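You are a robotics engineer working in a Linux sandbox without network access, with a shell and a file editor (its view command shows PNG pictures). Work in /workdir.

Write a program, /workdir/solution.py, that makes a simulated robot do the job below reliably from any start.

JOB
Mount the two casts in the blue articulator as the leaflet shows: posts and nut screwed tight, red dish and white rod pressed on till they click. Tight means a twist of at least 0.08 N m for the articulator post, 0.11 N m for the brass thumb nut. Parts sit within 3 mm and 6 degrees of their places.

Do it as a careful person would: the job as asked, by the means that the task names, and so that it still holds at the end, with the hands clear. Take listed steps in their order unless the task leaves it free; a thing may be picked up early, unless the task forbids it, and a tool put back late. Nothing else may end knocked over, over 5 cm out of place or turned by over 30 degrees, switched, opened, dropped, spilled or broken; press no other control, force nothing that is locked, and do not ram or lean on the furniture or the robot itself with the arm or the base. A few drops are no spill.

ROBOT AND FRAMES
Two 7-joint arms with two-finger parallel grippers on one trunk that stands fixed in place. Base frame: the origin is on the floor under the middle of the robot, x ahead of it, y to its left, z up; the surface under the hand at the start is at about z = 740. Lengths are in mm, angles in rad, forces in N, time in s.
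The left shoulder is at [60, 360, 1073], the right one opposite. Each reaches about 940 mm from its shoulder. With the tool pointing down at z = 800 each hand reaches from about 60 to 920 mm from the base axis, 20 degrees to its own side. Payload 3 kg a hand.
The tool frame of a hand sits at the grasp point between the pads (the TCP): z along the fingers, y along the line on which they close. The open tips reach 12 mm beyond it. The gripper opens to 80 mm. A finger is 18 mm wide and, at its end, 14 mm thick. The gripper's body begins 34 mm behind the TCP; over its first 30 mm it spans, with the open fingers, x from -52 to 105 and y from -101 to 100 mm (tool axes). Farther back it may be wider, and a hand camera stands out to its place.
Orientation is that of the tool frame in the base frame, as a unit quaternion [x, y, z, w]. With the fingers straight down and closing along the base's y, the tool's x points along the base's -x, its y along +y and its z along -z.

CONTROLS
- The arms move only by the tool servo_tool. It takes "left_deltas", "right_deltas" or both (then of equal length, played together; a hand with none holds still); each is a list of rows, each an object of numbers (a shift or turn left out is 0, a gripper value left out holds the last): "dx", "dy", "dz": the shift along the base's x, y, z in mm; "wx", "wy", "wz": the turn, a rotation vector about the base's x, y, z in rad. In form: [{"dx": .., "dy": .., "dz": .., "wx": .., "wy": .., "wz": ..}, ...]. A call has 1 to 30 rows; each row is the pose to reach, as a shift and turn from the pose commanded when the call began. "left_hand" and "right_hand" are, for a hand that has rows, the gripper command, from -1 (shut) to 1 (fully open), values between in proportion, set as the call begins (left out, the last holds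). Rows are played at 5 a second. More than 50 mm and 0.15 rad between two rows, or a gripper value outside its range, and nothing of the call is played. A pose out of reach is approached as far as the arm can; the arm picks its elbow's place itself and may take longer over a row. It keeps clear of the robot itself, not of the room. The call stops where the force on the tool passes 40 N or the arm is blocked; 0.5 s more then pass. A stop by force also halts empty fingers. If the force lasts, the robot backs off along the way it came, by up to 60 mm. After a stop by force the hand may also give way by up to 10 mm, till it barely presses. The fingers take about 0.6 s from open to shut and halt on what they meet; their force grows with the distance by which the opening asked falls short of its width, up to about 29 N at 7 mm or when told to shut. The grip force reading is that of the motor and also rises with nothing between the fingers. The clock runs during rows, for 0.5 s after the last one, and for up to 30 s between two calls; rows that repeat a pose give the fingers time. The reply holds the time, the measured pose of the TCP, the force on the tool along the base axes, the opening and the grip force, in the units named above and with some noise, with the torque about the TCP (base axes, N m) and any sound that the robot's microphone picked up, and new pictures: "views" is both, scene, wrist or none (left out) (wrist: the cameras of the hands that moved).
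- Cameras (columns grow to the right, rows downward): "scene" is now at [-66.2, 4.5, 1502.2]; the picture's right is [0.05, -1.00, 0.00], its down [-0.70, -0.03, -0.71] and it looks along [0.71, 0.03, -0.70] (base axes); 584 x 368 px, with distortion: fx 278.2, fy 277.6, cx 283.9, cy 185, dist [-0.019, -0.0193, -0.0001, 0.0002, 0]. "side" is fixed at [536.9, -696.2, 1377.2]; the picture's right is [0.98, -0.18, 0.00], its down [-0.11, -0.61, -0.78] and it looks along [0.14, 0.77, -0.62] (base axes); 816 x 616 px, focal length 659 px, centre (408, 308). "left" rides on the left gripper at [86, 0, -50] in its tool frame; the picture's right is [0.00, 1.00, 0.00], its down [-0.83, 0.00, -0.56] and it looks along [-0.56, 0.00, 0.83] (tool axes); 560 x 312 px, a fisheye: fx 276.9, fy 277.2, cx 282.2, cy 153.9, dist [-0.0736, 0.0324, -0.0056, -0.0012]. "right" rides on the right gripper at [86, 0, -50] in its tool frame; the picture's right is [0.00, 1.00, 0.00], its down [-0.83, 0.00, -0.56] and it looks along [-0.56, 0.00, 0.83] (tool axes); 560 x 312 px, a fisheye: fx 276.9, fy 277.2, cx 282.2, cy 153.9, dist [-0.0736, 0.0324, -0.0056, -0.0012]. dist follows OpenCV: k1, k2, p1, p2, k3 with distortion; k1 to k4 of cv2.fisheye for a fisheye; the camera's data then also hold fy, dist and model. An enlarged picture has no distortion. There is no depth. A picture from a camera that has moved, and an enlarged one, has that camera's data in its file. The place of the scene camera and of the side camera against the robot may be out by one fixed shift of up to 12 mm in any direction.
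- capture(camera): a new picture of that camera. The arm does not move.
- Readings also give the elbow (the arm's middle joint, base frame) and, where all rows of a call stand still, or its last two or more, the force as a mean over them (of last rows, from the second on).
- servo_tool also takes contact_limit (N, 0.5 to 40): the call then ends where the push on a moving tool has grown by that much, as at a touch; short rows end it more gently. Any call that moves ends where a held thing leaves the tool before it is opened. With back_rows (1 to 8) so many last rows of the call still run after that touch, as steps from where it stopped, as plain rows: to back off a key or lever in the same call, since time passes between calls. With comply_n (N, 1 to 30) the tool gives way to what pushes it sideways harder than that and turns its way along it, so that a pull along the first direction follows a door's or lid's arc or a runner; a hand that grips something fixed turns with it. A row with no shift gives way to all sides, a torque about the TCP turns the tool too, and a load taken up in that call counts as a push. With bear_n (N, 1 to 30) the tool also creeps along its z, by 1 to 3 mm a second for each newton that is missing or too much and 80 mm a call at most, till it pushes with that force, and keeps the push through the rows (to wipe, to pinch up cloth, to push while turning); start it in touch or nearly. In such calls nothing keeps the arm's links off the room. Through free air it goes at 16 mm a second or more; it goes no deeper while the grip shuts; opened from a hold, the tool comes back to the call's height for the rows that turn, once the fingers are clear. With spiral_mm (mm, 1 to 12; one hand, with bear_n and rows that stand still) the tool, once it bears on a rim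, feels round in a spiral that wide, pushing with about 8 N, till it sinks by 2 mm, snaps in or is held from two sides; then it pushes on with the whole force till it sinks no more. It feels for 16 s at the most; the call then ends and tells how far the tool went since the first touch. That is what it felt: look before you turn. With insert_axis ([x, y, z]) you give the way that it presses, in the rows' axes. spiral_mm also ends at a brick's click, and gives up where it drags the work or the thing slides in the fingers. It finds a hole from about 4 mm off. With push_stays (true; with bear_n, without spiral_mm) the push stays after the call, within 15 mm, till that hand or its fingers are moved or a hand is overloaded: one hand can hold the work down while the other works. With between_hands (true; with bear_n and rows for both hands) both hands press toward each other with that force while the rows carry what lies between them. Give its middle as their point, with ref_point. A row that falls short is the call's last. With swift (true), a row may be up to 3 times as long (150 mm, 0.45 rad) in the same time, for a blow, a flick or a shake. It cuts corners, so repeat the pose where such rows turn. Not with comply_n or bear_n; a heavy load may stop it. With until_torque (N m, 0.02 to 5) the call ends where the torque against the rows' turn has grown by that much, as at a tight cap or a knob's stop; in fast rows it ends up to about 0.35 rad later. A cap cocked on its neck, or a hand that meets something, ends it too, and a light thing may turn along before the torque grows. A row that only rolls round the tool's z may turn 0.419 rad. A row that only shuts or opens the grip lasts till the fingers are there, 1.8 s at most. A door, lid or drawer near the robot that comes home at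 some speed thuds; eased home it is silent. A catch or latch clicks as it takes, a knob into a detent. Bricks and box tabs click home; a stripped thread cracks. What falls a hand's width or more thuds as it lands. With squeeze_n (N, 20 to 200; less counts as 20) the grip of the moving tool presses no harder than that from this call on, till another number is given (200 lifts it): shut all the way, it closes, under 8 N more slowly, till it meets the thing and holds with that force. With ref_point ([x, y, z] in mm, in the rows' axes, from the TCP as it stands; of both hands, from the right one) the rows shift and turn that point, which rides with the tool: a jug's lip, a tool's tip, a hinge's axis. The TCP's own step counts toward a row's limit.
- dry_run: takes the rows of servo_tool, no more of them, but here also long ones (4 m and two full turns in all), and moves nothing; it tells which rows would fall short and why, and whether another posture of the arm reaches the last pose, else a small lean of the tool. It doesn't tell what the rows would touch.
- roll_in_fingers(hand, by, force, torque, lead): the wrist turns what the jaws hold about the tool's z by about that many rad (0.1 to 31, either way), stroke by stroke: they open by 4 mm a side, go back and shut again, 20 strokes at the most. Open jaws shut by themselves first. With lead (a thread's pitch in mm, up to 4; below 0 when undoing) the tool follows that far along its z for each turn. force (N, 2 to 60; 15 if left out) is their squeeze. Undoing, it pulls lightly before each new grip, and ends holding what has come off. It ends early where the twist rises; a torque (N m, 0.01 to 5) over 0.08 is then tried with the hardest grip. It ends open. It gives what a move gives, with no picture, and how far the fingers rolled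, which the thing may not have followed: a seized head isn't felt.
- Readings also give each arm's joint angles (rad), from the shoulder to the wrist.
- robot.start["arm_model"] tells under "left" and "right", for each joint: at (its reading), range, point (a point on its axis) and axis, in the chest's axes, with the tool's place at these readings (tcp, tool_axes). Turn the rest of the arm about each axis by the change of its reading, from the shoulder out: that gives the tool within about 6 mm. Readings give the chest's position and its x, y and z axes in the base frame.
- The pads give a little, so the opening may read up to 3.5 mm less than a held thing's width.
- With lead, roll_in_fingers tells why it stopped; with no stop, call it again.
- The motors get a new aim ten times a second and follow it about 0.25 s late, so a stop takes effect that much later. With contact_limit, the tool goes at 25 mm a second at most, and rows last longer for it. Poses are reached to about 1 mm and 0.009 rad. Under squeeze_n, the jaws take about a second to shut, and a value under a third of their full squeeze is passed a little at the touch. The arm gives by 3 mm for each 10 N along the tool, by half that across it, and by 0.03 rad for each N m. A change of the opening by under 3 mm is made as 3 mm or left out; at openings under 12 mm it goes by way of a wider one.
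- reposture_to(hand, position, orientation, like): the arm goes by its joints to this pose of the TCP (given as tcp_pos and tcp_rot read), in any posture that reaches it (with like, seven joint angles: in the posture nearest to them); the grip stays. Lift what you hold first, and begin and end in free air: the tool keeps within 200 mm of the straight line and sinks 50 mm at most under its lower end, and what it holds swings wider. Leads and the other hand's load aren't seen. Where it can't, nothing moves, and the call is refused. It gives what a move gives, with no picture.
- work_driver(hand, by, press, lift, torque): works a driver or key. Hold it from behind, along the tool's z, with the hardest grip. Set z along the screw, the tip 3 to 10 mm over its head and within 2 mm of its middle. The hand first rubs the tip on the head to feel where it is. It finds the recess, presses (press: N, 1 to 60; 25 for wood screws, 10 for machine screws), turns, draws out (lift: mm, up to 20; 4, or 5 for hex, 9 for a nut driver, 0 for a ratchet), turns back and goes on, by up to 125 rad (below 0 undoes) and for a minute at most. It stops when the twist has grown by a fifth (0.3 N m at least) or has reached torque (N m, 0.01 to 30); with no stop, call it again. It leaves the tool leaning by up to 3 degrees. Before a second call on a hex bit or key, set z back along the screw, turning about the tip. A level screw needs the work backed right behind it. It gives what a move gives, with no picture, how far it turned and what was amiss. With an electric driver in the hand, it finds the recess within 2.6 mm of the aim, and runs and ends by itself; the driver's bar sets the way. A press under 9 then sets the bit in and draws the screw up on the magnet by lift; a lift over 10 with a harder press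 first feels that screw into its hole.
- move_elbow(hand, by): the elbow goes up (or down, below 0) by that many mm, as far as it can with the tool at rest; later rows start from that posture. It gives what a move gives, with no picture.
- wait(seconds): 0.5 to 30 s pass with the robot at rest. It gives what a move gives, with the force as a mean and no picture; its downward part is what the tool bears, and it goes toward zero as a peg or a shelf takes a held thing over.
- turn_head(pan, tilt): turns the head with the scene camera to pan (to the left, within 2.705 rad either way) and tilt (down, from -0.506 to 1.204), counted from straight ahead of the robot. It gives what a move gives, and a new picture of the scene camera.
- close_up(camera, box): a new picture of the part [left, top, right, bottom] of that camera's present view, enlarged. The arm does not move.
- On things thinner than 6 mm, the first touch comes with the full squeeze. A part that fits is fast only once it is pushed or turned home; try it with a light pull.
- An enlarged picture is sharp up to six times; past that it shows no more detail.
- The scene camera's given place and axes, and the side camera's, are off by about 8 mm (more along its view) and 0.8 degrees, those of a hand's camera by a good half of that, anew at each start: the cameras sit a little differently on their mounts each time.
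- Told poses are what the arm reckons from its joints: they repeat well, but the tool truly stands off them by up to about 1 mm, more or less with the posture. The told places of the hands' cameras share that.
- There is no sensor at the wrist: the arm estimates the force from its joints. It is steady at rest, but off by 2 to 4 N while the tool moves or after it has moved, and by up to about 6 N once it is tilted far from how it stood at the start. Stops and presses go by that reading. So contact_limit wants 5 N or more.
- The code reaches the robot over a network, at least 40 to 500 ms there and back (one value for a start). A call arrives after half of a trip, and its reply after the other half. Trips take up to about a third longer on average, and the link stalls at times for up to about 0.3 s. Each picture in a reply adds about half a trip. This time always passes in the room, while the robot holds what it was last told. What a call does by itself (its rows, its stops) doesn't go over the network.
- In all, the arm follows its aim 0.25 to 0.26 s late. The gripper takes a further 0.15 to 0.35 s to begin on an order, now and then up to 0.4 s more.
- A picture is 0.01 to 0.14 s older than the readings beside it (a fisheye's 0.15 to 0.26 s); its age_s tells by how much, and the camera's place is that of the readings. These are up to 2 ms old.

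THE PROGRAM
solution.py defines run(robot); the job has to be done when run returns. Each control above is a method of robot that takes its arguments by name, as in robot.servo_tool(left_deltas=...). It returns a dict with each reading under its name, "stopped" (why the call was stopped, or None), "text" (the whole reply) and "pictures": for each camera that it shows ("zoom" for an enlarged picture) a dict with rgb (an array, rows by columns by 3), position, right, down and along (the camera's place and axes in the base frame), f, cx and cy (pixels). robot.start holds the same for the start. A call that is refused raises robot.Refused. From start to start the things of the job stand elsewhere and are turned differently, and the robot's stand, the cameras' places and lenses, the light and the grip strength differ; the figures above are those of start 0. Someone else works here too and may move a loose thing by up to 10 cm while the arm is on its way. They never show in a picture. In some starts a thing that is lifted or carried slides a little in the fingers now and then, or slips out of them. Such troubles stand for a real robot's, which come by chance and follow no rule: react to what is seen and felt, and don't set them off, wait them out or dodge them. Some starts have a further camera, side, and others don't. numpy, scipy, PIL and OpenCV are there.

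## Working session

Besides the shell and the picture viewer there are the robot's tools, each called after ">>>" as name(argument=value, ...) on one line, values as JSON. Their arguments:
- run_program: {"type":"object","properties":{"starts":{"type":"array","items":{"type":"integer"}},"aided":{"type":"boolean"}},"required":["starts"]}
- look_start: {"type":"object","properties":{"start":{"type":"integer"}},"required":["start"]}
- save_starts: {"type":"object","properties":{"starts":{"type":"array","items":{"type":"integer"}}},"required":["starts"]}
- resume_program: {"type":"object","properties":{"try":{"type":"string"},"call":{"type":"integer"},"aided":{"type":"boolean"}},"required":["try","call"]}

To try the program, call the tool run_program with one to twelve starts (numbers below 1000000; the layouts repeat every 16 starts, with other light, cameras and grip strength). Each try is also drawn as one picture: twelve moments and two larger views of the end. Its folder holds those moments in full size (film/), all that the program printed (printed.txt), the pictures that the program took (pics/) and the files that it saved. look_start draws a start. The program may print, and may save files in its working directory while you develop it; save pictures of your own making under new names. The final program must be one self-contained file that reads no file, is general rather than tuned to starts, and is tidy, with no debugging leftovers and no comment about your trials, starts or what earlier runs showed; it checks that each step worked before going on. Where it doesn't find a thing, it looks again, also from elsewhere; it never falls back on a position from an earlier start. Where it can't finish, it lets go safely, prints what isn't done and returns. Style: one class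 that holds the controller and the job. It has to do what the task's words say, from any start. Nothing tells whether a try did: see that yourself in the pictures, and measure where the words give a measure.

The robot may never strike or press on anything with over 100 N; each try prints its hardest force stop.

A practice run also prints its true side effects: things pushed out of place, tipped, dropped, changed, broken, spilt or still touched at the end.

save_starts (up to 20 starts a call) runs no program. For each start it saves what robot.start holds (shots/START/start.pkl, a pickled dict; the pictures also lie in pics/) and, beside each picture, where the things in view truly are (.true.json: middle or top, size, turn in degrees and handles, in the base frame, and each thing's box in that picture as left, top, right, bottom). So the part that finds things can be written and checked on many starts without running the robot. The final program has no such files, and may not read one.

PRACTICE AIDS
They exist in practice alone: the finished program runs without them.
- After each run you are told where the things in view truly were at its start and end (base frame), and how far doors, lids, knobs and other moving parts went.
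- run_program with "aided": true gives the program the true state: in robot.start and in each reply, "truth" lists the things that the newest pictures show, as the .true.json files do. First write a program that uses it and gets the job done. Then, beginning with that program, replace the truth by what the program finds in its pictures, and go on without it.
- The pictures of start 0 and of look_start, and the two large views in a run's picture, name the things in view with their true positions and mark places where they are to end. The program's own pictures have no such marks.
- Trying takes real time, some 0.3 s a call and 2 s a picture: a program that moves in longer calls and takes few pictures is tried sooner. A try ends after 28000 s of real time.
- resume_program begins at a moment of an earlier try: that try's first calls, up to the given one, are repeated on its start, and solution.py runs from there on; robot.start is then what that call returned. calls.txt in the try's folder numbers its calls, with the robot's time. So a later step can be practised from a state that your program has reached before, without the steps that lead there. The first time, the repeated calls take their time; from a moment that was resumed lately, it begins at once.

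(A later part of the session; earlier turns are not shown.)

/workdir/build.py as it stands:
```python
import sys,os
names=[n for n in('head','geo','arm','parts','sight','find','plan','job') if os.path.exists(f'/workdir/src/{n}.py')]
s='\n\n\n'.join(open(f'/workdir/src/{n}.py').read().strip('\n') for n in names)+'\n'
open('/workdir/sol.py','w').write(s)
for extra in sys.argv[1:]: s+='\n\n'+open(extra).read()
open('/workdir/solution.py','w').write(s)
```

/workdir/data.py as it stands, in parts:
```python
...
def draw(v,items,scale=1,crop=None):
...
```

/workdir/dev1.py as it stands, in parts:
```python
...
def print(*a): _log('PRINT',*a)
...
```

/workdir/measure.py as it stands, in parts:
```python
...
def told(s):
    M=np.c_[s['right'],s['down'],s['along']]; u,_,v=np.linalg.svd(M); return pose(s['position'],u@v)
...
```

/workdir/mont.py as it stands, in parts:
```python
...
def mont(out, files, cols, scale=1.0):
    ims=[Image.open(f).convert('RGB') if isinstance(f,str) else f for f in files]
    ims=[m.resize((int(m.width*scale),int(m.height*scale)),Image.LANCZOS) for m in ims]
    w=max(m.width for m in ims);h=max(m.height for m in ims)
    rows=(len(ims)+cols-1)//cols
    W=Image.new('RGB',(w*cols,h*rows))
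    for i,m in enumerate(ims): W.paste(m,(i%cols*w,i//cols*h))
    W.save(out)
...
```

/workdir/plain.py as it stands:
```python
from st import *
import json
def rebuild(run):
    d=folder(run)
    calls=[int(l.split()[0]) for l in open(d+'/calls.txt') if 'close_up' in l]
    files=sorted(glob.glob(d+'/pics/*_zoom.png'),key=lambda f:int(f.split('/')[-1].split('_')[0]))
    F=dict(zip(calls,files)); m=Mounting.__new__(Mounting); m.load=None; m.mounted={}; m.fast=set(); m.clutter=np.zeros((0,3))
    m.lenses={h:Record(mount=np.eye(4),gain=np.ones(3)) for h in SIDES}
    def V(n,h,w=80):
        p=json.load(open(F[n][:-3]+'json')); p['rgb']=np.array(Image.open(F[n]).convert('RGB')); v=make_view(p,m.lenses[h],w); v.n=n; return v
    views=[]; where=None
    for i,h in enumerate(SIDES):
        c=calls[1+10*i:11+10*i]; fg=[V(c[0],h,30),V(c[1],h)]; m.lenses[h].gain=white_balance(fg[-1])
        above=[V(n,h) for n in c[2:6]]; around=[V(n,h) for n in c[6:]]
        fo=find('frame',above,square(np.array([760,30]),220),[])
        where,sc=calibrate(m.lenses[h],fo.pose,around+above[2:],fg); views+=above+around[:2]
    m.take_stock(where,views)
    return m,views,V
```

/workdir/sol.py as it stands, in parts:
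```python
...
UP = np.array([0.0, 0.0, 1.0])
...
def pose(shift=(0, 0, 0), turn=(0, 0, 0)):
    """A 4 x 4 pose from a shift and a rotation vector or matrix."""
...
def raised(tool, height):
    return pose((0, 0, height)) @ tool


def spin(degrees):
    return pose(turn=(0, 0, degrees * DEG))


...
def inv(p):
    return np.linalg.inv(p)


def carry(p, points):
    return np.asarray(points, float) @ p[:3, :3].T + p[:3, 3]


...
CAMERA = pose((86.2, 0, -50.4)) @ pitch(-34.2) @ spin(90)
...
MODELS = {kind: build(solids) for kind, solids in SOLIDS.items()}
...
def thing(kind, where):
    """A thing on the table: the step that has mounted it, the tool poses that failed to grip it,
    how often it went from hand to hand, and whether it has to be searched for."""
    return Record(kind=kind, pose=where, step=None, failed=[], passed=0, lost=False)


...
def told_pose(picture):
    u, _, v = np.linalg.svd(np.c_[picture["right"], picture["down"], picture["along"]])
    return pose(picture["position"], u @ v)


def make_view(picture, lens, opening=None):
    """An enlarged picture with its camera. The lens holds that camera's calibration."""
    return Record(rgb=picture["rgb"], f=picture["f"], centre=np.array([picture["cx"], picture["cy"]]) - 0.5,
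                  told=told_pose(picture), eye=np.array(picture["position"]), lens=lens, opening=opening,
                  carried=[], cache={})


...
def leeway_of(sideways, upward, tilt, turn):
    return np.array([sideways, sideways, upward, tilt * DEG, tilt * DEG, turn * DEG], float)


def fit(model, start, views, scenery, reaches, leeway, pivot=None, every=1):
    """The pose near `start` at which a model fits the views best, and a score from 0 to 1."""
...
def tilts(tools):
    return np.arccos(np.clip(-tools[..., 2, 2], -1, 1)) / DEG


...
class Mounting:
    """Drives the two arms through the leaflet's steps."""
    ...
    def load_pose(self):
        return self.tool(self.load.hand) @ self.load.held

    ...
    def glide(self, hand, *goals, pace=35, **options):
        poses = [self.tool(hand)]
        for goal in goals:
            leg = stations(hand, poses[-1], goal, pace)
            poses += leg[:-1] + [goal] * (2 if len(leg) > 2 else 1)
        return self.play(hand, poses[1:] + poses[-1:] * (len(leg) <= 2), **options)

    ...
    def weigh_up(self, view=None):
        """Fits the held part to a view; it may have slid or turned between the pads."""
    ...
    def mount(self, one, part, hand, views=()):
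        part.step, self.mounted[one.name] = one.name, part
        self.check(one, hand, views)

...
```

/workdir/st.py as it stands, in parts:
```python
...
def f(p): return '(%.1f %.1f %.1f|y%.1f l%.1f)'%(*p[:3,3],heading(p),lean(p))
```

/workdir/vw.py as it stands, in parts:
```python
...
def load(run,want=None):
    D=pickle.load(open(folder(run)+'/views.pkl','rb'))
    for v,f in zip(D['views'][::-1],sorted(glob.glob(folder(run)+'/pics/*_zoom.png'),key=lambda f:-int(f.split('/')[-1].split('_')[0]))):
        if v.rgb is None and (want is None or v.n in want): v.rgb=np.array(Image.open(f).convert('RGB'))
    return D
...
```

View /workdir/m.png

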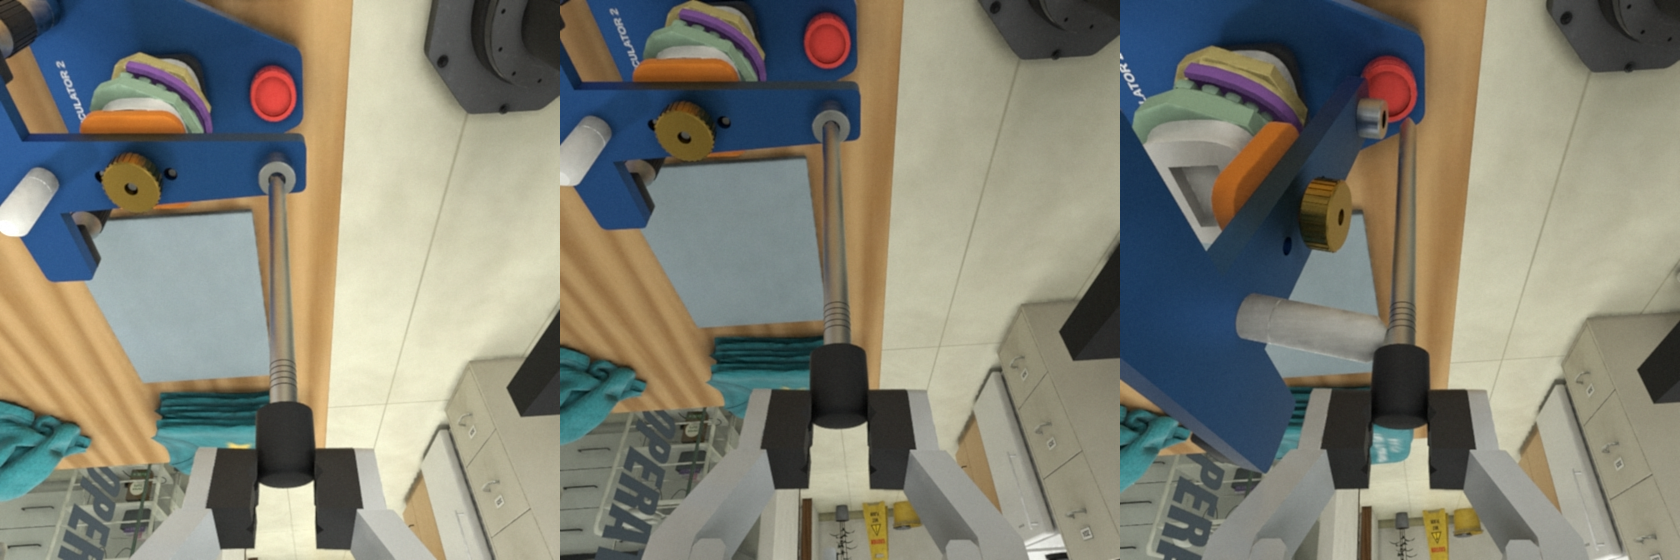

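```bash
cd /workdir && cat src/sight.py
```

```text
# ---------------------------------------------------------------- pictures

def told_pose(picture):
    u, _, v = np.linalg.svd(np.c_[picture["right"], picture["down"], picture["along"]])
    return pose(picture["position"], u @ v)


def make_view(picture, lens, opening=None):
    """An enlarged picture with its camera. The lens holds that camera's calibration."""
    return Record(rgb=picture["rgb"], f=picture["f"], centre=np.array([picture["cx"], picture["cy"]]) - 0.5,
                  told=told_pose(picture), eye=np.array(picture["position"]), lens=lens, opening=opening,
                  carried=[], cache={})


def eye_pose(view):
    return view.told @ view.lens.mount


def project(view, points):
    local = carry(inv(eye_pose(view)), points)
    return local[..., :2] / np.maximum(local[..., 2:], 1.0) * view.f + view.centre, local


def fisheye_box(picture, centre, half):
    """The box of a fisheye picture whose enlargement shows the square centre +- half of the unit image plane."""
    rays = np.array([[centre[0] - half, centre[1]], [centre[0] + half, centre[1]], centre], float)
    matrix = np.array([[picture["f"], 0, picture["cx"]], [0, picture["fy"], picture["cy"]], [0, 0, 1]])
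    left, right, middle = cv2.fisheye.distortPoints(rays[None], matrix, np.array(picture["dist"], float))[0]
    height, width = picture["rgb"].shape[:2]
    row = np.clip(middle[1], 4, height - 4)
    return [int(round(v)) for v in (np.clip(left[0], 0, width - 40), row - 4, np.clip(right[0], 40, width), row + 4)]


def own_hand(view):
    """The (model, pose) pairs of the hand that carries the camera, and of what it holds."""
    if view.opening is None:
        return []
    tool = view.told @ inv(CAMERA)
    fingers = [(FINGER, tool @ spin(turn) @ pose((0, view.opening / 2, 0))) for turn in (0, 180)]
    return view.carried + [(PALM, tool)] + fingers


def smoothed(view, stride=1):
    """The picture, blurred to suit samples so many pixels apart."""
    if stride not in view.cache:
        view.cache[stride] = cv2.GaussianBlur(view.rgb, (0, 0), 0.8 * stride)
    return view.cache[stride]


def sample(view, pixels, stride=1):
    flat = pixels.reshape(len(pixels), -1, 2).astype(np.float32)
    rgb = cv2.remap(smoothed(view, stride), flat, None, cv2.INTER_LINEAR, borderMode=cv2.BORDER_REPLICATE)
    return rgb.reshape(pixels.shape[:-1] + (3,)) * view.lens.gain.astype(np.float32)


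def in_picture(view, pixels, margin=2):
    return ((pixels > margin) & (pixels < np.array(view.rgb.shape[1::-1]) - 1 - margin)).all(-1)


def likeness(rgb, colour):
    """From 0 to 1: how well pixels match a colour, given by its name or as indices into COLOURS."""
    row = np.array(COLOURS[colour] if isinstance(colour, str) else np.array(list(COLOURS.values()))[colour], np.float32)
    mean_a, mean_b, spread_a, spread_b, link, dark, bright = np.moveaxis(row, -1, 0)
    logs = np.log(rgb + 12)
    a, b = (logs[..., 0] - logs[..., 1] - mean_a) / spread_a, (logs[..., 2] - logs[..., 1] - mean_b) / spread_b
    value = rgb.max(-1)
    distance = (a * a + b * b - 2 * link * a * b) / (1 - link * link)
    distance = distance + ((value - np.clip(value, dark, bright)) / 12) ** 2
    return 1 / (1 + (distance / 5) ** 3)


# ---------------------------------------------------------------- fitting shapes to edges

def edges_near(view, places, along, reach, outward=None, colour=None):
    """For points on edges: the picture's edges up to `reach` mm to either side, with their strengths."""
    pixels, local = project(view, places)
    keep = in_picture(view, pixels) & (local[:, 2] > 20)
    if keep.sum() < 4:
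        return None
    pixels, local, places = pixels[keep], local[keep], places[keep]
    size = local[:, 2] / view.f
    tangent = (project(view, places + 0.1 * along[keep])[0] - pixels) * 10
    normal = unit(tangent)[:, ::-1] * (1, -1)
    if outward is not None:
        normal *= np.where(dot(project(view, places + outward[keep])[0] - pixels, normal) < 0, -1, 1)[:, None]
    stride = int(min(np.ceil(reach / np.median(size) / 8), 8))
    count = int(np.clip(np.ceil(reach / np.median(size) / stride), 3, 12))
    steps = np.arange(-count - 2, count + 3) * stride
    line = pixels[:, None] + normal[:, None] * steps[:, None]
    beside = unit(tangent)[:, None, None] * stride * np.array([-1, 0, 1])[:, None, None]
    strip = sample(view, line[:, None] + beside, stride)
    profile = strip.mean(1)
    across = np.linalg.norm(profile[:, 2:] - profile[:, :-2], axis=2)
    askew = np.linalg.norm(strip[:, 2, 2:-2] - strip[:, 0, 2:-2], axis=2)
    before, peak, after = across[:, :-2], across[:, 1:-1], across[:, 2:]
    crest = 0.5 * (before - after) / np.minimum(before - 2 * peak + after, -1e-3)
    offset = steps[2:-2] + stride * np.clip(crest, -0.5, 0.5)
    contrast = np.maximum(peak - askew - 2, 0) / (profile[:, 2:-2].max(2) + 30)
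    strength = contrast / (contrast + 0.07) * (peak >= before) * (peak > after) * in_picture(view, line[:, 2:-2])
    if colour is not None:
        match = likeness(profile, colour[keep, None])
        inside, outside = np.maximum(match[:, :-4], match[:, 1:-3]), match[:, 4:] * (colour[keep, None] > STEEL)
        strength *= 0.1 + inside * (0.9 - 0.3 * outside)
    pull = np.c_[normal, -dot(normal, local[:, :2]) / local[:, 2]]
    return Record(keep=keep, offset=offset * size[:, None], strength=strength, size=size, places=places, local=local,
                  pull=pull, length=np.linalg.norm(tangent, axis=1) * size)


def blockers(view, scenery, placed, radius):
    """The (model, pose) pairs that may stand between a camera and a part: the hand itself and the scenery."""
    eye = eye_pose(view)[:3, 3]
    sight = placed - eye
    near = []
    for model, where in list(scenery) + own_hand(view):
        middle = carry(where, model.middle) - eye
        if norm(middle - sight * np.clip(middle @ sight / (sight @ sight), 0, 1)) < model.radius + radius:
            near.append((model, where))
    return near


def model_edges(view, model, where, scenery, reach, every=1):
    """The picture's edges near the visible edges of a model at a pose, or None."""
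    others = [(m, inv(p) @ where) for m, p in blockers(view, scenery, carry(where, model.middle), model.radius)]
    index, outline, weight = visible_edges(model, carry(inv(where), eye_pose(view)[:3, 3]), others, every)
    turn = where[:3, :3].T
    found = edges_near(view, carry(where, model.place[index]), model.along[index] @ turn, reach,
                       model.outward[index] @ turn, np.where(outline, model.colour[index], 0))
    if found:
        found.length *= (model.length[index] * weight)[found.keep] * every
    return found


def body_rows(view, found, pivot):
    """How the edges move across themselves as a body shifts and turns in the axes of a pivot pose."""
    pull = found.pull @ eye_pose(view)[:3, :3].T
    return np.c_[pull @ pivot[:3, :3], np.cross(found.places - pivot[:3, 3], pull) @ pivot[:3, :3]]


def best_step(finds, rows, reach, state, leeway):
    """The step of the unknowns that lays the model's edges on those found, and the share of them that then fit."""
    width = max(f.offset.shape[1] for f in finds)
    offset, strength = np.concatenate([np.pad([f.offset, f.strength], ((0, 0), (0, 0), (0, width - f.offset.shape[1])))
                                       for f in finds], axis=1)
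    length, size = np.concatenate([f.length for f in finds]), np.concatenate([f.size for f in finds])
    share = np.concatenate([f.length * 40 / (f.length.sum() + 80) for f in finds])
    rows = np.concatenate(rows)
    finest = np.hypot(0.7 * size, 0.25)[:, None]
    step = np.zeros(rows.shape[1])
    for part in np.geomspace(0.6, 0.2, 6):
        blur = np.maximum(part * reach, finest)
        vote = strength * np.exp(-0.5 * ((offset - (rows @ step)[:, None]) / blur) ** 2)
        total = vote.sum(1)
        trust = total / (total + 0.15) * np.minimum(total + 0.3, 1)
        weight = share * trust / np.maximum(0.12 * reach, finest[:, 0]) ** 2
        aim = (vote * offset).sum(1) / (total + 1e-9)
        step = np.linalg.solve(rows.T @ (rows * weight[:, None]) + np.diag(leeway ** -2),
                               rows.T @ (weight * aim) - state / leeway ** 2)
    blur = np.maximum(0.2 * reach, 1.3 * finest)
    fitting = (strength * np.exp(-0.5 * ((offset - (rows @ step)[:, None]) / blur) ** 2)).max(1)
    return step, float(fitting @ length / (length.sum() + 10))


def leeway_of(sideways, upward, tilt, turn):
    return np.array([sideways, sideways, upward, tilt * DEG, tilt * DEG, turn * DEG], float)


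def fit(model, start, views, scenery, reaches, leeway, pivot=None, every=1):
    """The pose near `start` at which a model fits the views best, and a score from 0 to 1."""
    pivot = pose(carry(start, model.middle)) if pivot is None else pivot
    where, state, score = start, np.zeros(6), 0.0
    for reach in reaches:
        finds = [(view, model_edges(view, model, where, scenery, reach, every)) for view in views]
        finds = [(view, found) for view, found in finds if found]
        if not finds:
            return start, 0.0
        step, score = best_step([f for _, f in finds], [body_rows(v, f, pivot) for v, f in finds], reach, state, leeway)
        where = pivot @ pose(step[:3], step[3:]) @ inv(pivot) @ where
        pivot = pivot @ pose(step[:3])
        state = state + step
    return where, score


def calibrate(lens, frame, frame_views, finger_views):
    """Finds how a camera sits on its hand from pictures of the frame and of the fingers.
    Returns the frame's pose and a score."""
    model, state, score = MODELS["frame"], np.zeros(12), 0.0
    leeway = np.r_[leeway_of(20, 5, 0.5, 10), leeway_of(6, 6, 1, 1)]
    for reach, finger_reach in ((24, 0), (16, 0), (8, 0), (4, 0), (2, 0), (2, 4), (2, 2), (1.5, 1), (1.5, 1)):
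        finds, rows = [], []
        for view in frame_views + (finger_views if finger_reach else []):
            if any(view is other for other in finger_views):
                places, along = finger_lines(view.opening)
                tool = view.told @ inv(CAMERA)
                found = edges_near(view, carry(tool, places), along @ tool[:3, :3].T, finger_reach)
                body = found and np.zeros((len(found.pull), 6))
            else:
                found = model_edges(view, model, frame, (), reach)
                body = found and body_rows(view, found, pose(frame[:3, 3]))
            if found:
                finds.append(found)
                rows.append(np.c_[body, -found.pull, -np.cross(found.local, found.pull)])
        if not finds:
            break
        step, score = best_step(finds, rows, max(reach, finger_reach), state, leeway)
        frame, lens.mount, state = nudge(frame, step[:6]), lens.mount @ pose(step[6:9], step[9:]), state + step
    return frame, score


def white_balance(view):
    """Gains that make the hand's own white shell grey."""
    shell = carry(view.told @ inv(CAMERA), [(22, y, z) for y in range(-40, 41, 5) for z in (-44, -47, -50)])
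    pixels = project(view, shell)[0]
    white = np.median(sample(view, pixels[in_picture(view, pixels), None], 2).reshape(-1, 3) / view.lens.gain, axis=0)
    return white[1] / white
```

```bash
cd /workdir && cat st.py | head -40; sed -n '/^def visible_edges/,/^def /p' src/geo.py; sed -n 78,100p src/parts.py
```

```text
from vw import *
def state(run,n):
    m=Mounting.__new__(Mounting); m.__dict__.update(pickle.load(open(folder(run)+f'/state_{n}.pkl','rb'))); [t.__dict__.setdefault('passed',0) for t in m.things]; m.__dict__.setdefault('table_edge',522); return m
def vws(run,a,b): return [v for v in load(run,set(range(a,b+1)))['views'] if a<=v.n<=b]
def d(p): return 'NONE' if not p else f'{p.hand[0]}{p.cost:.0f} w{p.width:.0f} {tilts(p.part.pose@p.grasp):.0f}/{tilts(p.goal@p.grasp):.0f}'+(f' a{p.aside}' if p.aside else '')
def f(p): return '(%.1f %.1f %.1f|y%.1f l%.1f)'%(*p[:3,3],heading(p),lean(p))
def visible_edges(model, eye, others=(), every=1):
    """The edge samples that an eye (in the model's axes) sees: indices, which are plain outlines, and weights.

    A flat face that is seen at a glancing angle mirrors its surroundings, so its near edge counts and not its far one.
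    """
    ray = unit(eye - model.place)
    a, b = dot(model.one, ray), dot(model.two, ray)
    sharp = dot(model.one, model.two) < 0.8
    outline = (a * b < 0) & ~(sharp & (np.maximum(a, b) < 0.35))
    crease = sharp & (a > 0) & (b > 0)
    weight = np.select([outline, crease & (np.minimum(a, b) < 0.35), crease], [1.0, 1.0, 0.5], 0.25)
    index = np.flatnonzero((a * b < 0) | crease)[::every]
    lifted = model.place[index] + model.outward[index]
    seen = (paint_at(model, lifted) == 0) & ~shadowed(model, lifted, eye)
    for other, into in others:
        seen[seen] = ~shadowed(other, carry(into, lifted[seen]), carry(into, eye))
    return index[seen], outline[index[seen]], weight[index[seen]]
    "orange plate": [(key(5, 0), "orange"), (prism(oblong(52, 52, 10), 5, 13), "orange"),
                     (peg(0, 0, 3, 13, 34), "steel"),
                     (peg(-18, 0, 2.8, 13, 20.5), "steel"), (peg(18, 0, 2.8, 13, 20.5), "steel")],
    "bow": bow_solids(),
    "nut": [(lathe([(7, 0), (7, 3.5)]), "brass"), (lathe([(13.6, 3.5), (13.6, 13.2), (12.9, 14)]), "brass"),
            (bore(0, 3.3, 0, 14), "hole")],
    "rod": [(lathe([(7, 0), (7, 40), (4, 44)]), "white")],
    "guide pin": [(lathe([(0.8, 0), (4, 7), (4, 123)]), "steel"), (lathe([(8, 123), (8, 140), (7, 141)]), "black")],
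}
BOARDS = {
    "cast board": [(prism(oblong(190, 270), 0, 8), "grey")],
    "parts board": [(prism(oblong(190, 260), 0, 8), "wood"), (prism(oblong(10, 60, 0, -40, -55), 8, 20), "wood"),
                    (peg(-55, 35, 2.6, 8, 16), "wood"), (lathe([(11, 8), (11, 50)], 28, 52), "wood")],
}
SLENDER = ("post", "rod", "guide pin")
PIN_HOLDER = (28, 52, 8)
MODELS = {kind: build(solids) for kind, solids in SOLIDS.items()}
MODELS.update({kind: build(solids, spacing=4, cell=1.0) for kind, solids in BOARDS.items()})

# The guide pin's shaft mirrors the table while it stands, and has a colour of its own once it lies.
MODELS["fallen pin"] = build([(rings, role.replace("steel", "silver")) for rings, role in SOLIDS["guide pin"]])

# After how many degrees about its z a part looks the same; 0 for a round one.
```

```bash
cd /workdir && cat vw.py | head -50; cat > t70.py <<'EOF'
from plain import *
import pickle,json
m,views,V=rebuild('37:100')
pickle.dump((m.lenses,),open('cal100.pkl','wb'))
print(m.lenses['right'].mount.round(3))
for n,w in ((375,32),(382,14.4),(384,14.4)):
    v=V(n,'right',w); tool=v.told@inv(CAMERA); print(n,f(tool),tilts(tool))
EOF
python t70.py
```

```text
# python vw.py RUN n1 n2 ... | a-b   : montage of a run's views (call numbers) with the fits drawn
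from data import *
from PIL import ImageDraw
import re
def folder(run): return glob.glob(f'/workdir/runs/{run}*')[0] if ':' not in run else '/workdir/runs/%03d_start%d'%tuple(map(int,run.split(':')))
def load(run,want=None):
    D=pickle.load(open(folder(run)+'/views.pkl','rb'))
    for v,f in zip(D['views'][::-1],sorted(glob.glob(folder(run)+'/pics/*_zoom.png'),key=lambda f:-int(f.split('/')[-1].split('_')[0]))):
        if v.rgb is None and (want is None or v.n in want): v.rgb=np.array(Image.open(f).convert('RGB'))
    return D
if __name__=='__main__':
    want=set(); plain='-p' in sys.argv; 
    for a in sys.argv[2:]:
        if a=='-p': continue
        x=list(map(int,a.split('-'))); want|=set(range(x[0],x[-1]+1))
    ims=[]; D=load(sys.argv[1],want)
    for v in D['views']:
        if v.n in want:
            im=draw(v,[] if plain else getattr(v,'drawn',{}).items()); ImageDraw.Draw(im).text((4,4),str(v.n),fill=(255,255,0)); ims.append(im)
    n=len(ims); cols=n if n<=3 else 2 if n==4 else 3 if n<=9 else 4
    mont('/workdir/m.png',ims,cols,min(1,1300/560/cols)); print(n)
[[ 1.000e+00  1.000e-03 -8.000e-03  2.142e+00]
 [-1.000e-03  1.000e+00  5.000e-03 -1.149e+00]
 [ 8.000e-03 -5.000e-03  1.000e+00 -1.536e+00]
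 [ 0.000e+00  0.000e+00  0.000e+00  1.000e+00]]
375 (729.3 -257.0 923.1|y57.0 l178.5) 1.4931948105611292
382 (578.0 -71.0 1025.1|y-29.4 l179.7) 0.312311169698841
384 (579.5 -73.5 1041.6|y113.5 l166.1) 13.852516332952879
```

```bash
cd /workdir && cat > t71.py <<'EOF'
from st import *
import pickle,json
lenses,=pickle.load(open('cal100.pkl','rb'))
def PV(file,w,h='right'):
    p=json.load(open(file[:-3]+'json')); p['rgb']=np.array(Image.open(file).convert('RGB')); return make_view(p,lenses[h],w)
d0='/workdir/runs/037_start100'
calls=[int(l.split()[0]) for l in open(d0+'/calls.txt') if 'close_up' in l]
files=sorted(glob.glob(d0+'/pics/*_zoom.png'),key=lambda f:int(f.split('/')[-1].split('_')[0]))
F=dict(zip(calls,files))
vs=[PV(F[382],14.4),PV(F[384],14.4),PV('/workdir/runs/038_start100/pics/435_zoom.png',14.4)]
bowviews=[PV(F[368],24),PV(F[370],24)]
bow=pose((652.3,-73.3,850.3))@spin(-1)
bow,s=fit(MODELS['bow'],bow,bowviews,[],(4,3,2,1.5,1),leeway_of(3,1,.5,3)); print('bow',f(bow),s,'bush',carry(bow,(-74,0,34)))
if __name__=='__main__':
  m=Mounting.__new__(Mounting); m.things=[]; m.mounted={}; m.state={}
  b=thing('bow',bow); b.step='bow'; m.things=[b]
  tool=vs[0].told@inv(CAMERA)
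  held=inv(tool)@pose(tool[:3,3]-131*UP)
  part=thing('guide pin',tool@held)
  m.load=Record(part=part,kind='guide pin',held=held,width=14.4,hand='right')
  ims=[]
  for v in vs:
    tool=v.told@inv(CAMERA); m.tool=lambda h:tool
    m.weigh_up(v); p=m.load_pose()
    print(f(p),'head',carry(p,(0,0,141)).round(1),'mid',carry(p,(0,0,70.5)).round(1),'in tool: top',carry(m.load.held,(0,0,141)).round(1),'tip',m.load.held[:3,3].round(1))
    v.carried=[]
    ims.append(draw(v,[('guide pin',p),('bow',bow)]))
  mont('/workdir/m.png',ims,3,1)
EOF
python t71.py
```

```text
bow (652.2 -72.8 850.1|y-0.9 l0.8) 0.4934842129693229 bush [577.74269995 -71.60436186 883.08590093]
(584.7 -104.4 881.5|y1.2 l14.0) head [ 578.   -70.9 1018.3] mid [581.4 -87.7 949.9] in tool: top [-0.   0.   6.8] tip [ 33.7  -6.7 143.6]
(578.4 -71.9 893.8|y0.3 l0.3) head [ 579.1  -71.6 1034.8] mid [578.7 -71.7 964.3] in tool: top [-0.3  0.1  7. ] tip [ 33.   -6.7 143.9]
(578.3 -72.8 889.1|y0.3 l0.7) head [ 579.2  -71.3 1030.1] mid [578.8 -72.1 959.6] in tool: top [-0.4  0.1  7. ] tip [ 34.   -6.6 143.6]
```

View /workdir/m.png

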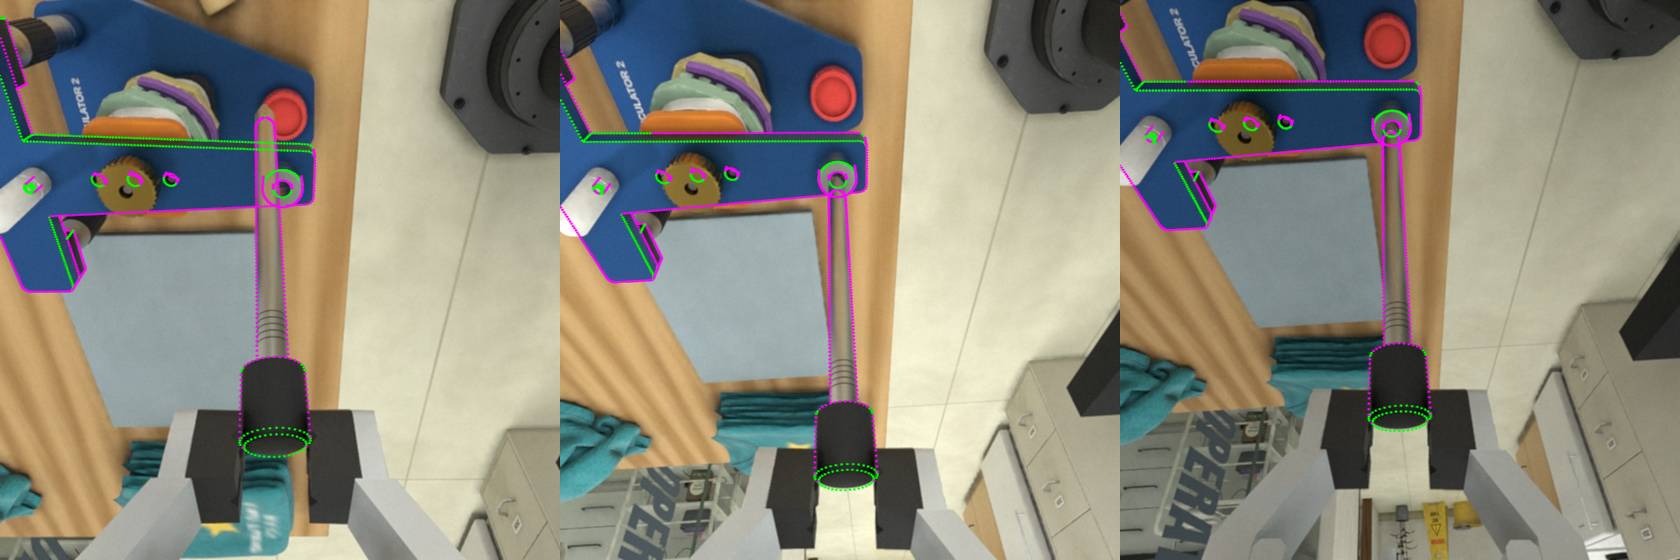

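```bash
cd /workdir; sed -n '/^def plan_look/,/^def /p;/^def vantage/,/^def /p;/^def hazard/,/^def /p;/^def clearance/,/^def /p;/^def surroundings/,/^def /p;/^def hand_cloud/,/^def /p;/^def route/,/^def /p;/^def parking/,/^def /p;/^def nearby/,/^def /p' src/plan.py src/arm.py; cat dev.py
```

```text
def surroundings(things, clutter):
    """What a hand has to keep clear of: points on the things, and the boards that raise the ground."""
    clouds, boards = [clutter], []
    for one in things:
        model = MODELS[one.kind]
        points = model.coarse
        if one.kind in BOARDS:
            boards.append((inv(one.pose), model.high[:2]))
            points = points[(points[:, 2] > 9) | (np.abs(points[:, :2]) > model.high[:2] - 2).any(1)]
        clouds.append(carry(one.pose, points))
    return Record(points=np.concatenate(clouds), boards=boards, hazards={})


def ground(world, points):
def nearby(world, point, radius):
    near = np.linalg.norm((world.points - point)[:, :2], axis=1) < radius
    return Record(points=world.points[near], boards=world.boards, hazards=world.hazards)


def box_gaps(world, where, boxes, most=25.0):
def clearance(world, hand, tool, opening, load=None):
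    """The smallest gap round a hand and the part that it holds."""
    gaps = [*box_gaps(world, tool, hand_boxes(opening)), [wrist_gap(world, hand, tool)]]
    if load:
        model = MODELS[load.kind]
        gaps += box_gaps(world, tool @ load.held, np.array([(model.low, model.high)]))
    return np.concatenate(gaps).min()


def hazard(world, hand, tool, opening):
def hazard(world, hand, tool, opening):
    """The cost of how near a hand comes to things; infinite where it would touch."""
    case = (opening, *tool[:3].round(2).flat)
    if case not in world.hazards:
        gaps, over = box_gaps(world, tool, hand_boxes(opening), 12.0)
        if gaps.min() < 0.9 or over.min() < 1.2:
            world.hazards[case] = np.inf
        else:
            world.hazards[case] = (3 / gaps - 3 / 12).sum() + 8 / gaps[6:].min() - 8 / 12 + 1 / over.min()
    if np.isfinite(world.hazards[case]) and tilts(tool) > 20 and wrist_gap(world, hand, tool) < 5:
        return np.inf
    return world.hazards[case]


def grounded(world, tools):
def parking(hand):
    return pose((620, 520 * SIDES[hand], TABLE + 270)) @ DOWN


def vantage(point, distance, azimuth, slope):
def vantage(point, distance, azimuth, slope):
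    """A tool pose whose camera looks at a point, heading by azimuth and so many degrees off the vertical."""
    turn = spin(azimuth) @ pitch(15 - 0.9 * slope) @ DOWN
    eye = point + distance * (spin(azimuth) @ pitch(-slope))[:3, 2]
    return pose(eye - carry(turn, CAMERA[:3, 3])) @ turn


def plan_look(hand, part, radius, earlier, neighbours, slope, world, scenery, load):
def plan_look(hand, part, radius, earlier, neighbours, slope, world, scenery, load):
    """A free tool pose near its neighbours from which a part is seen well, and otherwise than in the earlier views."""
    model, point = MODELS[part.kind], middle_of(part)
    cases = [(max(1.5 * radius, 180) + farther, azimuth, off) for farther in (0, 50, 110, 180)
             for azimuth in range(0, 360, 20) for off in (8, 22, 36, 50)]
    tools = np.array([vantage(point, *case) for case in cases])
    eyes = (tools @ CAMERA)[:, :3, 3]
    cost = strain(hand, tools) + np.array([distance / 60 + abs(off - slope) / 20 for distance, _, off in cases])
    for tool in neighbours:
        cost += np.linalg.norm(tools[:, :3, 3] - tool[:3, 3], axis=1) / 500
        cost += np.sqrt(np.maximum(3 - np.einsum("nij,ij->n", tools[:, :3, :3], tool[:3, :3]), 0)) / 2
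    for view in earlier:
        angle = np.arccos(np.clip(unit(eyes - point) @ unit(view.eye - point), -1, 1)) / DEG
        cost += np.maximum(min(50, 22 + slope) - angle, 0) / 5
    samples = carry(part.pose, model.coarse[::len(model.coarse) // 60 + 1])
    scenery = [(m, inv(p)) for m, p in scenery
               if norm(carry(p, m.middle) - point) < m.radius + 150 and p[2, 3] + m.high[2] > point[2]]
    world, best = nearby(world, point, 520), (np.inf, None)
    for n in np.argsort(cost):
        if cost[n] >= best[0]:
            break
        hidden = np.zeros(len(samples), bool)
        for other, into in scenery + ([(MODELS[load.kind], inv(tools[n] @ load.held))] if load else []):
            hidden |= shadowed(other, carry(into, samples), carry(into, eyes[n]))
        if cost[n] + 8 * hidden.mean() < best[0] and clearance(world, hand, tools[n], 80, load) > 22:
            best = (cost[n] + 8 * hidden.mean(), tools[n])
    return best[1]


def low_route(world, hand, start, goal, load):
def route(world, hand, start, goal, opening, load=None):
    """Waypoints from start to goal that keep a hand and its load clear: straight, or up and over."""
    def gap(a, b):
        local = nearby(world, (a[:3, 3] + b[:3, 3]) / 2, norm(a[:3, 3] - b[:3, 3]) / 2 + 300)
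        return min(clearance(local, hand, tool, opening, load) for tool in stations(hand, a, b, 20))

    low = load and low_route(world, hand, start, goal, load)
    if low:
        return low
    if gap(start, goal) > 18:
        return [goal]
    lowest = max(start[2, 3], goal[2, 3])
    for height in np.arange(lowest, max(lowest + 1, TABLE + 400), 20):
        high = [pose((0, 0, height - tool[2, 3])) @ tool for tool in (start, goal)]
        high = [tool if np.isfinite(strain(hand, tool)) else within_reach(hand, tool) for tool in high]
        if gap(*high) > 18:
            break
    return high + [goal]
# ---------------------------------------------------------------- the robot's build

SIDES = {"left": 1, "right": -1}
OTHER = {"left": "right", "right": "left"}
SHOULDER = np.array([60.0, 360.0, 1073.0])
UPPER_ARM, FOREARM, WRIST_OFFSET, WRIST_TO_TCP, FOREARM_DIP = 326.6, 392.8, 88.0, 207.0, 12.1 * DEG
STRETCH = 700.0
EASY_JOINTS = [0.0, 0.3, 0.0, 1.9, 0.0, 0.9, 0.0]
DOWN = pose(turn=np.diag([-1.0, 1.0, -1.0]))
CAMERA = pose((86.2, 0, -50.4)) @ pitch(-34.2) @ spin(90)


def shoulder(hand):
def hand_cloud(tool, opening):
    """Points that fill a hand, for the other one to keep clear of."""
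    grids = [np.meshgrid(*(np.linspace(a, b, int((b - a) / (5 if n < 6 else 14)) + 2) for a, b in box.T))
             for n, box in enumerate(np.maximum(hand_boxes(opening), -170))]
    return carry(tool, np.concatenate([np.stack(grid, -1).reshape(-1, 3) for grid in grids]))


def finger_solids():
# dev tracing
import time as _t, pickle as _p, traceback as _tb, re as _re, builtins as _b, sys as _sys
_L=open('log.txt','w'); _M=[None]; _V=[]
def _log(*a):
    m=_M[0]; _b.print('%6.0f'%(m.state['time'] if m else 0),*a,file=_L,flush=True)
def print(*a): _log('PRINT',*a)
def _f(p):
    return '(%.1f %.1f %.1f|y%.1f l%.1f)'%(*p[:3,3],heading(p),lean(p))
def _tl(p): return '(%.1f %.1f %.1f|y%.0f t%.1f)'%(*p[:3,3],heading(p@DOWN),tilts(p))
class _Robot:
    def __init__(s,r): s._r=r; s.start=r.start; s.Refused=r.Refused; s.n=0
    def __getattr__(s,k):
        f=getattr(s._r,k)
        def g(**a):
            r=f(**a); s.n+=1
            x=[l for l in r['text'].split('\n') if l and not _re.match(r'(time|left_|right_|chest|head |stops so far|picture|zoom|scene|left|right|side)',l)]
            if (r['stopped'] or x) and k not in('close_up','capture','turn_head'):
                h=a.get('hand') or ('left' if 'left_deltas' in a else 'right')
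                _log('   #%d'%s.n,k[:5],{q:v for q,v in a.items() if 'deltas' not in q and q!='hand'},np.round(r[h+'_tcp_pos'],1),'F',np.round(r[h+'_ft_force']),'w',r[h+'_gripper_width'],'|',' / '.join(x)[:260])
            return r
        return g
_NAMES={'post':'post','black plate':'black','dish':'dish','lower cast':'lower','bite record':'bite','upper cast':'upper cast','orange plate':'orange','bow':'bow','nut':'nut','rod':'rod','guide pin':'pin','frame':'frame'}
def _truth(m,kind): return [np.round(t.get('centre',0)).tolist() for t in (lambda x:x['things'] if isinstance(x,dict) else x)(m.state.get('truth') or []) if _NAMES[kind] in t['name']]
_drop=Record(rng=None,p=0,done=set(),armed=None)
_p0=Mounting.play; _a0=Mounting.aim
def _aim(s,one,plan):
    if _drop.p and one.name not in _drop.done:
        _drop.done.add(one.name); u,f,g=_drop.rng.random(3)
        if u<_drop.p: _drop.armed=f if g<0.6 else 0.7+0.3*f
    return _a0(s,one,plan)
def _play(s,hand,poses,**o):
    if _drop.armed is not None and s.load and len(poses)>4:
        k=max(int(_drop.armed*len(poses)),1); _drop.armed=None; _p0(s,hand,poses[:k]); load,s.load=s.load,None
        _log('DROP',load.kind,_tl(s.tool(hand)))
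        _p0(s,hand,(poses[k:]+[poses[-1]]*4)[:4],**{hand+'_hand':min((load.width+8)/40-1,1)}); _p0(s,hand,[s.tool(hand)],**{hand+'_hand':-1}); s.load=load; s.catch_up()
    return _p0(s,hand,poses,**o)
Mounting.aim=_aim; Mounting.play=_play
_j0=judged; _fit0=fit
def judged(kind,start,views,*a,**k):
    r=_j0(kind,start,views,*a,**k); c=_sys._getframe(1).f_code.co_name
    if c=='<genexpr>': c=_sys._getframe(2).f_code.co_name
    if c!='best_fit':
        d=inv(start)@r.pose; _log('     fit',c,kind,len(views),'%.2f/%.2f'%(r.edges,r.score),_f(r.pose),'d',d[:3,3].round(1))
        for v in views: getattr(v,'drawn',{})[kind]=r.pose
    return r
def fit(model,start,views,*a,**k):
    r=_fit0(model,start,views,*a,**k)
    if 0:
        T=_M[0].tool(_M[0].load.hand); d=inv(T)@r[0]@inv(start)@T; _log('     held %.2f'%r[1],d[:3,3].round(1),(rotvec(d)/DEG).round(1)); views[0].drawn[_M[0].load.kind]=r[0]
    return r
def _wrap(name):
    f=getattr(Mounting,name)
    def g(s,*a,**k):
        arg=' '.join(getattr(x,'name',None) or getattr(x,'kind',None) or (x if isinstance(x,str) else '') for x in a)
        if name=='take': p=a[0]; arg=f'{p.part.kind} {p.hand} cost{getattr(p,"cost",0):.1f} {_tl(p.part.pose@p.grasp)} -> {_tl(getattr(p,"goal",p.part.pose)@p.grasp)} open{p.opening:.0f} aside{p.aside}'
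        if name not in('shoot','creep','check','carry_out','weigh_up'): _log('#%d'%s.robot.n,name,arg)
        if name=='carry_out' and not s.load: _save(s)
        h0=s.load.held if name=='weigh_up' else None
        r=f(s,*a,**k)
        if name=='weigh_up': d=s.load.held@inv(h0); _log('     held',d[:3,3].round(1),(rotvec(d)/DEG).round(1)); _V[-1].drawn[s.load.kind]=s.load_pose()
        if name=='shoot': r.n=s.robot.n; r.drawn={}; _V.append(Record(**{**r.__dict__,'rgb':None,'cache':{},'carried':[]}))
        if name=='take': _log('     width',s.load.width)
        if name=='creep': _log('     creep short %.1f'%r,_tl(s.tool(a[0])))
        if name=='insert': _log('     insert',r,(s.tool(a[1])[:3,3]-a[2][:3,3]).round(1))
        if name=='check': _log('     CHECK',a[0].name,_f(inv(s.seat(a[0]))@s.mounted[a[0].name].pose),'nominal',_f(inv(seats(s.frame.pose)[a[0].name])@s.mounted[a[0].name].pose))
        if name=='search': _log('     FOUND',_f(a[0].pose),'mid',carry(a[0].pose,MODELS[a[0].kind].middle).round(),_truth(s,a[0].kind))
        if name=='take_stock': _log(*[f'{t.kind}{"LOST"*bool(t.lost)}{_f(t.pose)}' for t in s.things])
        return r
    setattr(Mounting,name,g)
for _n in 'inspect shove carry_off hand_over make_way catch_up weigh_up carry_out survey take_stock search take set_down relay draw_frame_near insert place check screw press shoot creep untangle'.split(): _wrap(_n)
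def _save(m):
    d={k:v for k,v in m.__dict__.items() if k not in('robot','assembly_views','state','survey','draw_frame_near')}
    _p.dump(d,open('state_%d.pkl'%m.robot.n,'wb'))
def run(robot):
    import os; t=_t.time(); R=_Robot(robot)
    if robot.start['time']>5:
        f,n=open('/workdir/resume.txt').read().split(); m=Mounting.__new__(Mounting); m.__dict__.update(_p.load(open(f'/workdir/runs/{f}/state_{n}.pkl','rb')))
        [t.__dict__.setdefault('passed',0) for t in m.things]; m.robot=R; m.state=dict(robot.start); m.assembly_views=defaultdict(list); m.__dict__.setdefault('table_edge',522); m.survey=lambda:None; m.note(R.wait(seconds=0.5))
        _b.print(f,n,file=_L)
    else: m=Mounting(R)
    _M[0]=m
    if robot.start.get('truth') is not None: _drop.p=float(open('/workdir/drops.txt').read()); _drop.rng=np.random.default_rng(int(abs(sum(robot.start['left_tcp_pos']))*10)+int(os.getcwd().split('/')[-1][:3]))
    try: m.run()
    except Exception: _log(_tb.format_exc()); _b.print('CRASH',_tb.format_exc()[-300:])
    _log('real %.0f s, cpu %.0f s'%(_t.time()-t,_t.process_time()))
    _p.dump(dict(views=_V,things=m.things),open('views.pkl','wb'))
    _b.print([l for l in open('log.txt') if 'PRINT' in l][-1][:60])
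```

```bash
cd /workdir && cat > probe.py <<'EOF'
def run(robot):
    import pickle
    m = Mounting.__new__(Mounting); m.robot=robot; m.state=dict(robot.start); m.load=None; m.clicked=False
    hand='right'
    pics=[]
    for dz in (5,20):
        m.glide(hand,raised(m.tool(hand),dz))
        r=robot.capture(camera='scene'); p=r['pictures']['scene']
        local=carry(inv(told_pose(p)),np.array([600,-73,900.]))
        c=local[:2]/local[2]*p['f']+(p['cx'],p['cy'])
        for half in (48,30):
            r=robot.close_up(camera='scene',box=[int(c[0]-half),int(c[1]-half),int(c[0]+half),int(c[1]+half)])
            z=r['pictures']['zoom']; print(z['rgb'].shape,z['f'],z['cx'],z['cy'],r['right_tcp_pos'])
EOF
python build.py probe.py
```

```text
(no output)
```

>>> resume_program(try="037_start100", call=386)

```text
start 100: the program crashed; ended at 1139 s after 3 calls; force stops 0; side effects: ar pin is still touched; picture: runs/039_start100/film.png
truly, at the start (base frame, mm): blue articulator frame middle [737.0, -74.0, 755.0], turned -88.0 degrees; black mounting plate middle [652.0, 73.0, 754.0], turned -90.0 degrees; yellow lower cast middle [652.0, 160.0, 769.0], turned -90.0 degrees; purple bite record middle [642.0, 262.0, 753.0], turned -2.0 degrees; green upper cast middle [748.0, 243.0, 769.0], turned 89.0 degrees; orange mounting plate middle [750.0, 157.0, 765.0], turned -90.0 degrees; blue articulator bow middle [715.0, -377.0, 765.0], turned -92.0 degrees; guide pin middle [730.0, -254.0, 819.0], turned -90.0 degrees; articulator post middle [702.0, -204.0, 800.0], turned -90.0 degrees; articulator post middle [764.0, -204.0, 800.0], turned -90.0 degrees; red guide dish middle [813.0, 270.0, 746.0], turned 66.0 degrees; brass thumb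 nut middle [612.0, -229.0, 755.0], turned 156.0 degrees; white rest rod middle [664.0, -246.0, 755.0], turned -55.0 degrees; grey cast board middle [700.0, 165.0, 744.0], turned -90.0 degrees; address label middle [659.0, -530.0, 815.0], turned -90.0 degrees; wooden parts board middle [702.0, -304.0, 765.0], turned -90.0 degrees
truly, at the end (base frame, mm): blue articulator frame middle [646.0, -74.0, 755.0], turned -90.0 degrees; black mounting plate middle [652.0, -74.0, 764.0], turned -90.0 degrees; yellow lower cast middle [649.0, -74.0, 787.0], turned -90.0 degrees; purple bite record middle [641.0, -74.0, 810.0], turned -90.0 degrees; green upper cast middle [649.0, -73.0, 833.0], turned -92.0 degrees; orange mounting plate middle [652.0, -73.0, 867.0], turned -93.0 degrees; blue articulator bow middle [647.0, -73.0, 868.0], turned -91.0 degrees; guide pin middle [579.0, -74.0, 965.0], turned -87.0 degrees; articulator post middle [716.0, -128.0, 811.0], turned -87.0 degrees; articulator post middle [716.0, -18.0, 810.0], turned -85.0 degrees; red guide dish middle [578.0, -74.0, 765.0], turned 67.0 degrees; brass thumb nut middle [652.0, -73.0, 880.0], turned 128.0 degrees; white rest rod middle [700.0, -74.0, 895.0], turned 110.0 degrees; folded teal t-shirt middle [692.0, 437.0, 792.0], turned -90.0 degrees; folded teal t-shirt middle [694.0, 435.0, 771.0], turned -89.0 degrees; folded teal t-shirt middle [698.0, 427.0, 750.0], turned -91.0 degrees
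Traceback (most recent call last):
  File "solution.py", line 2427, in run
    z=r['pictures']['zoom']; print(z['rgb'].shape,z['f'],z['cx'],z['cy'],r['right_tcp_pos'])
                                                                         ~^^^^^^^^^^^^^^^^^
KeyError: 'right_tcp_pos'
```

```bash
cd /workdir && ls runs/039_start100/pics; cat runs/039_start100/pics/*zoom.json; cp runs/039_start100/pics/*_zoom.png m.png
```

```text
437_scene.json
437_scene.png
438_zoom.json
438_zoom.png
{"position": [-66.4, -0.2, 1501.7], "right": [-0.0017, -1.0, 0.0], "down": [-0.7028, 0.0012, -0.7114], "along": [0.7114, -0.0012, -0.7028], "f": 1253.5, "cx": 194.8, "cy": 244.2, "age_s": 0.102}
```

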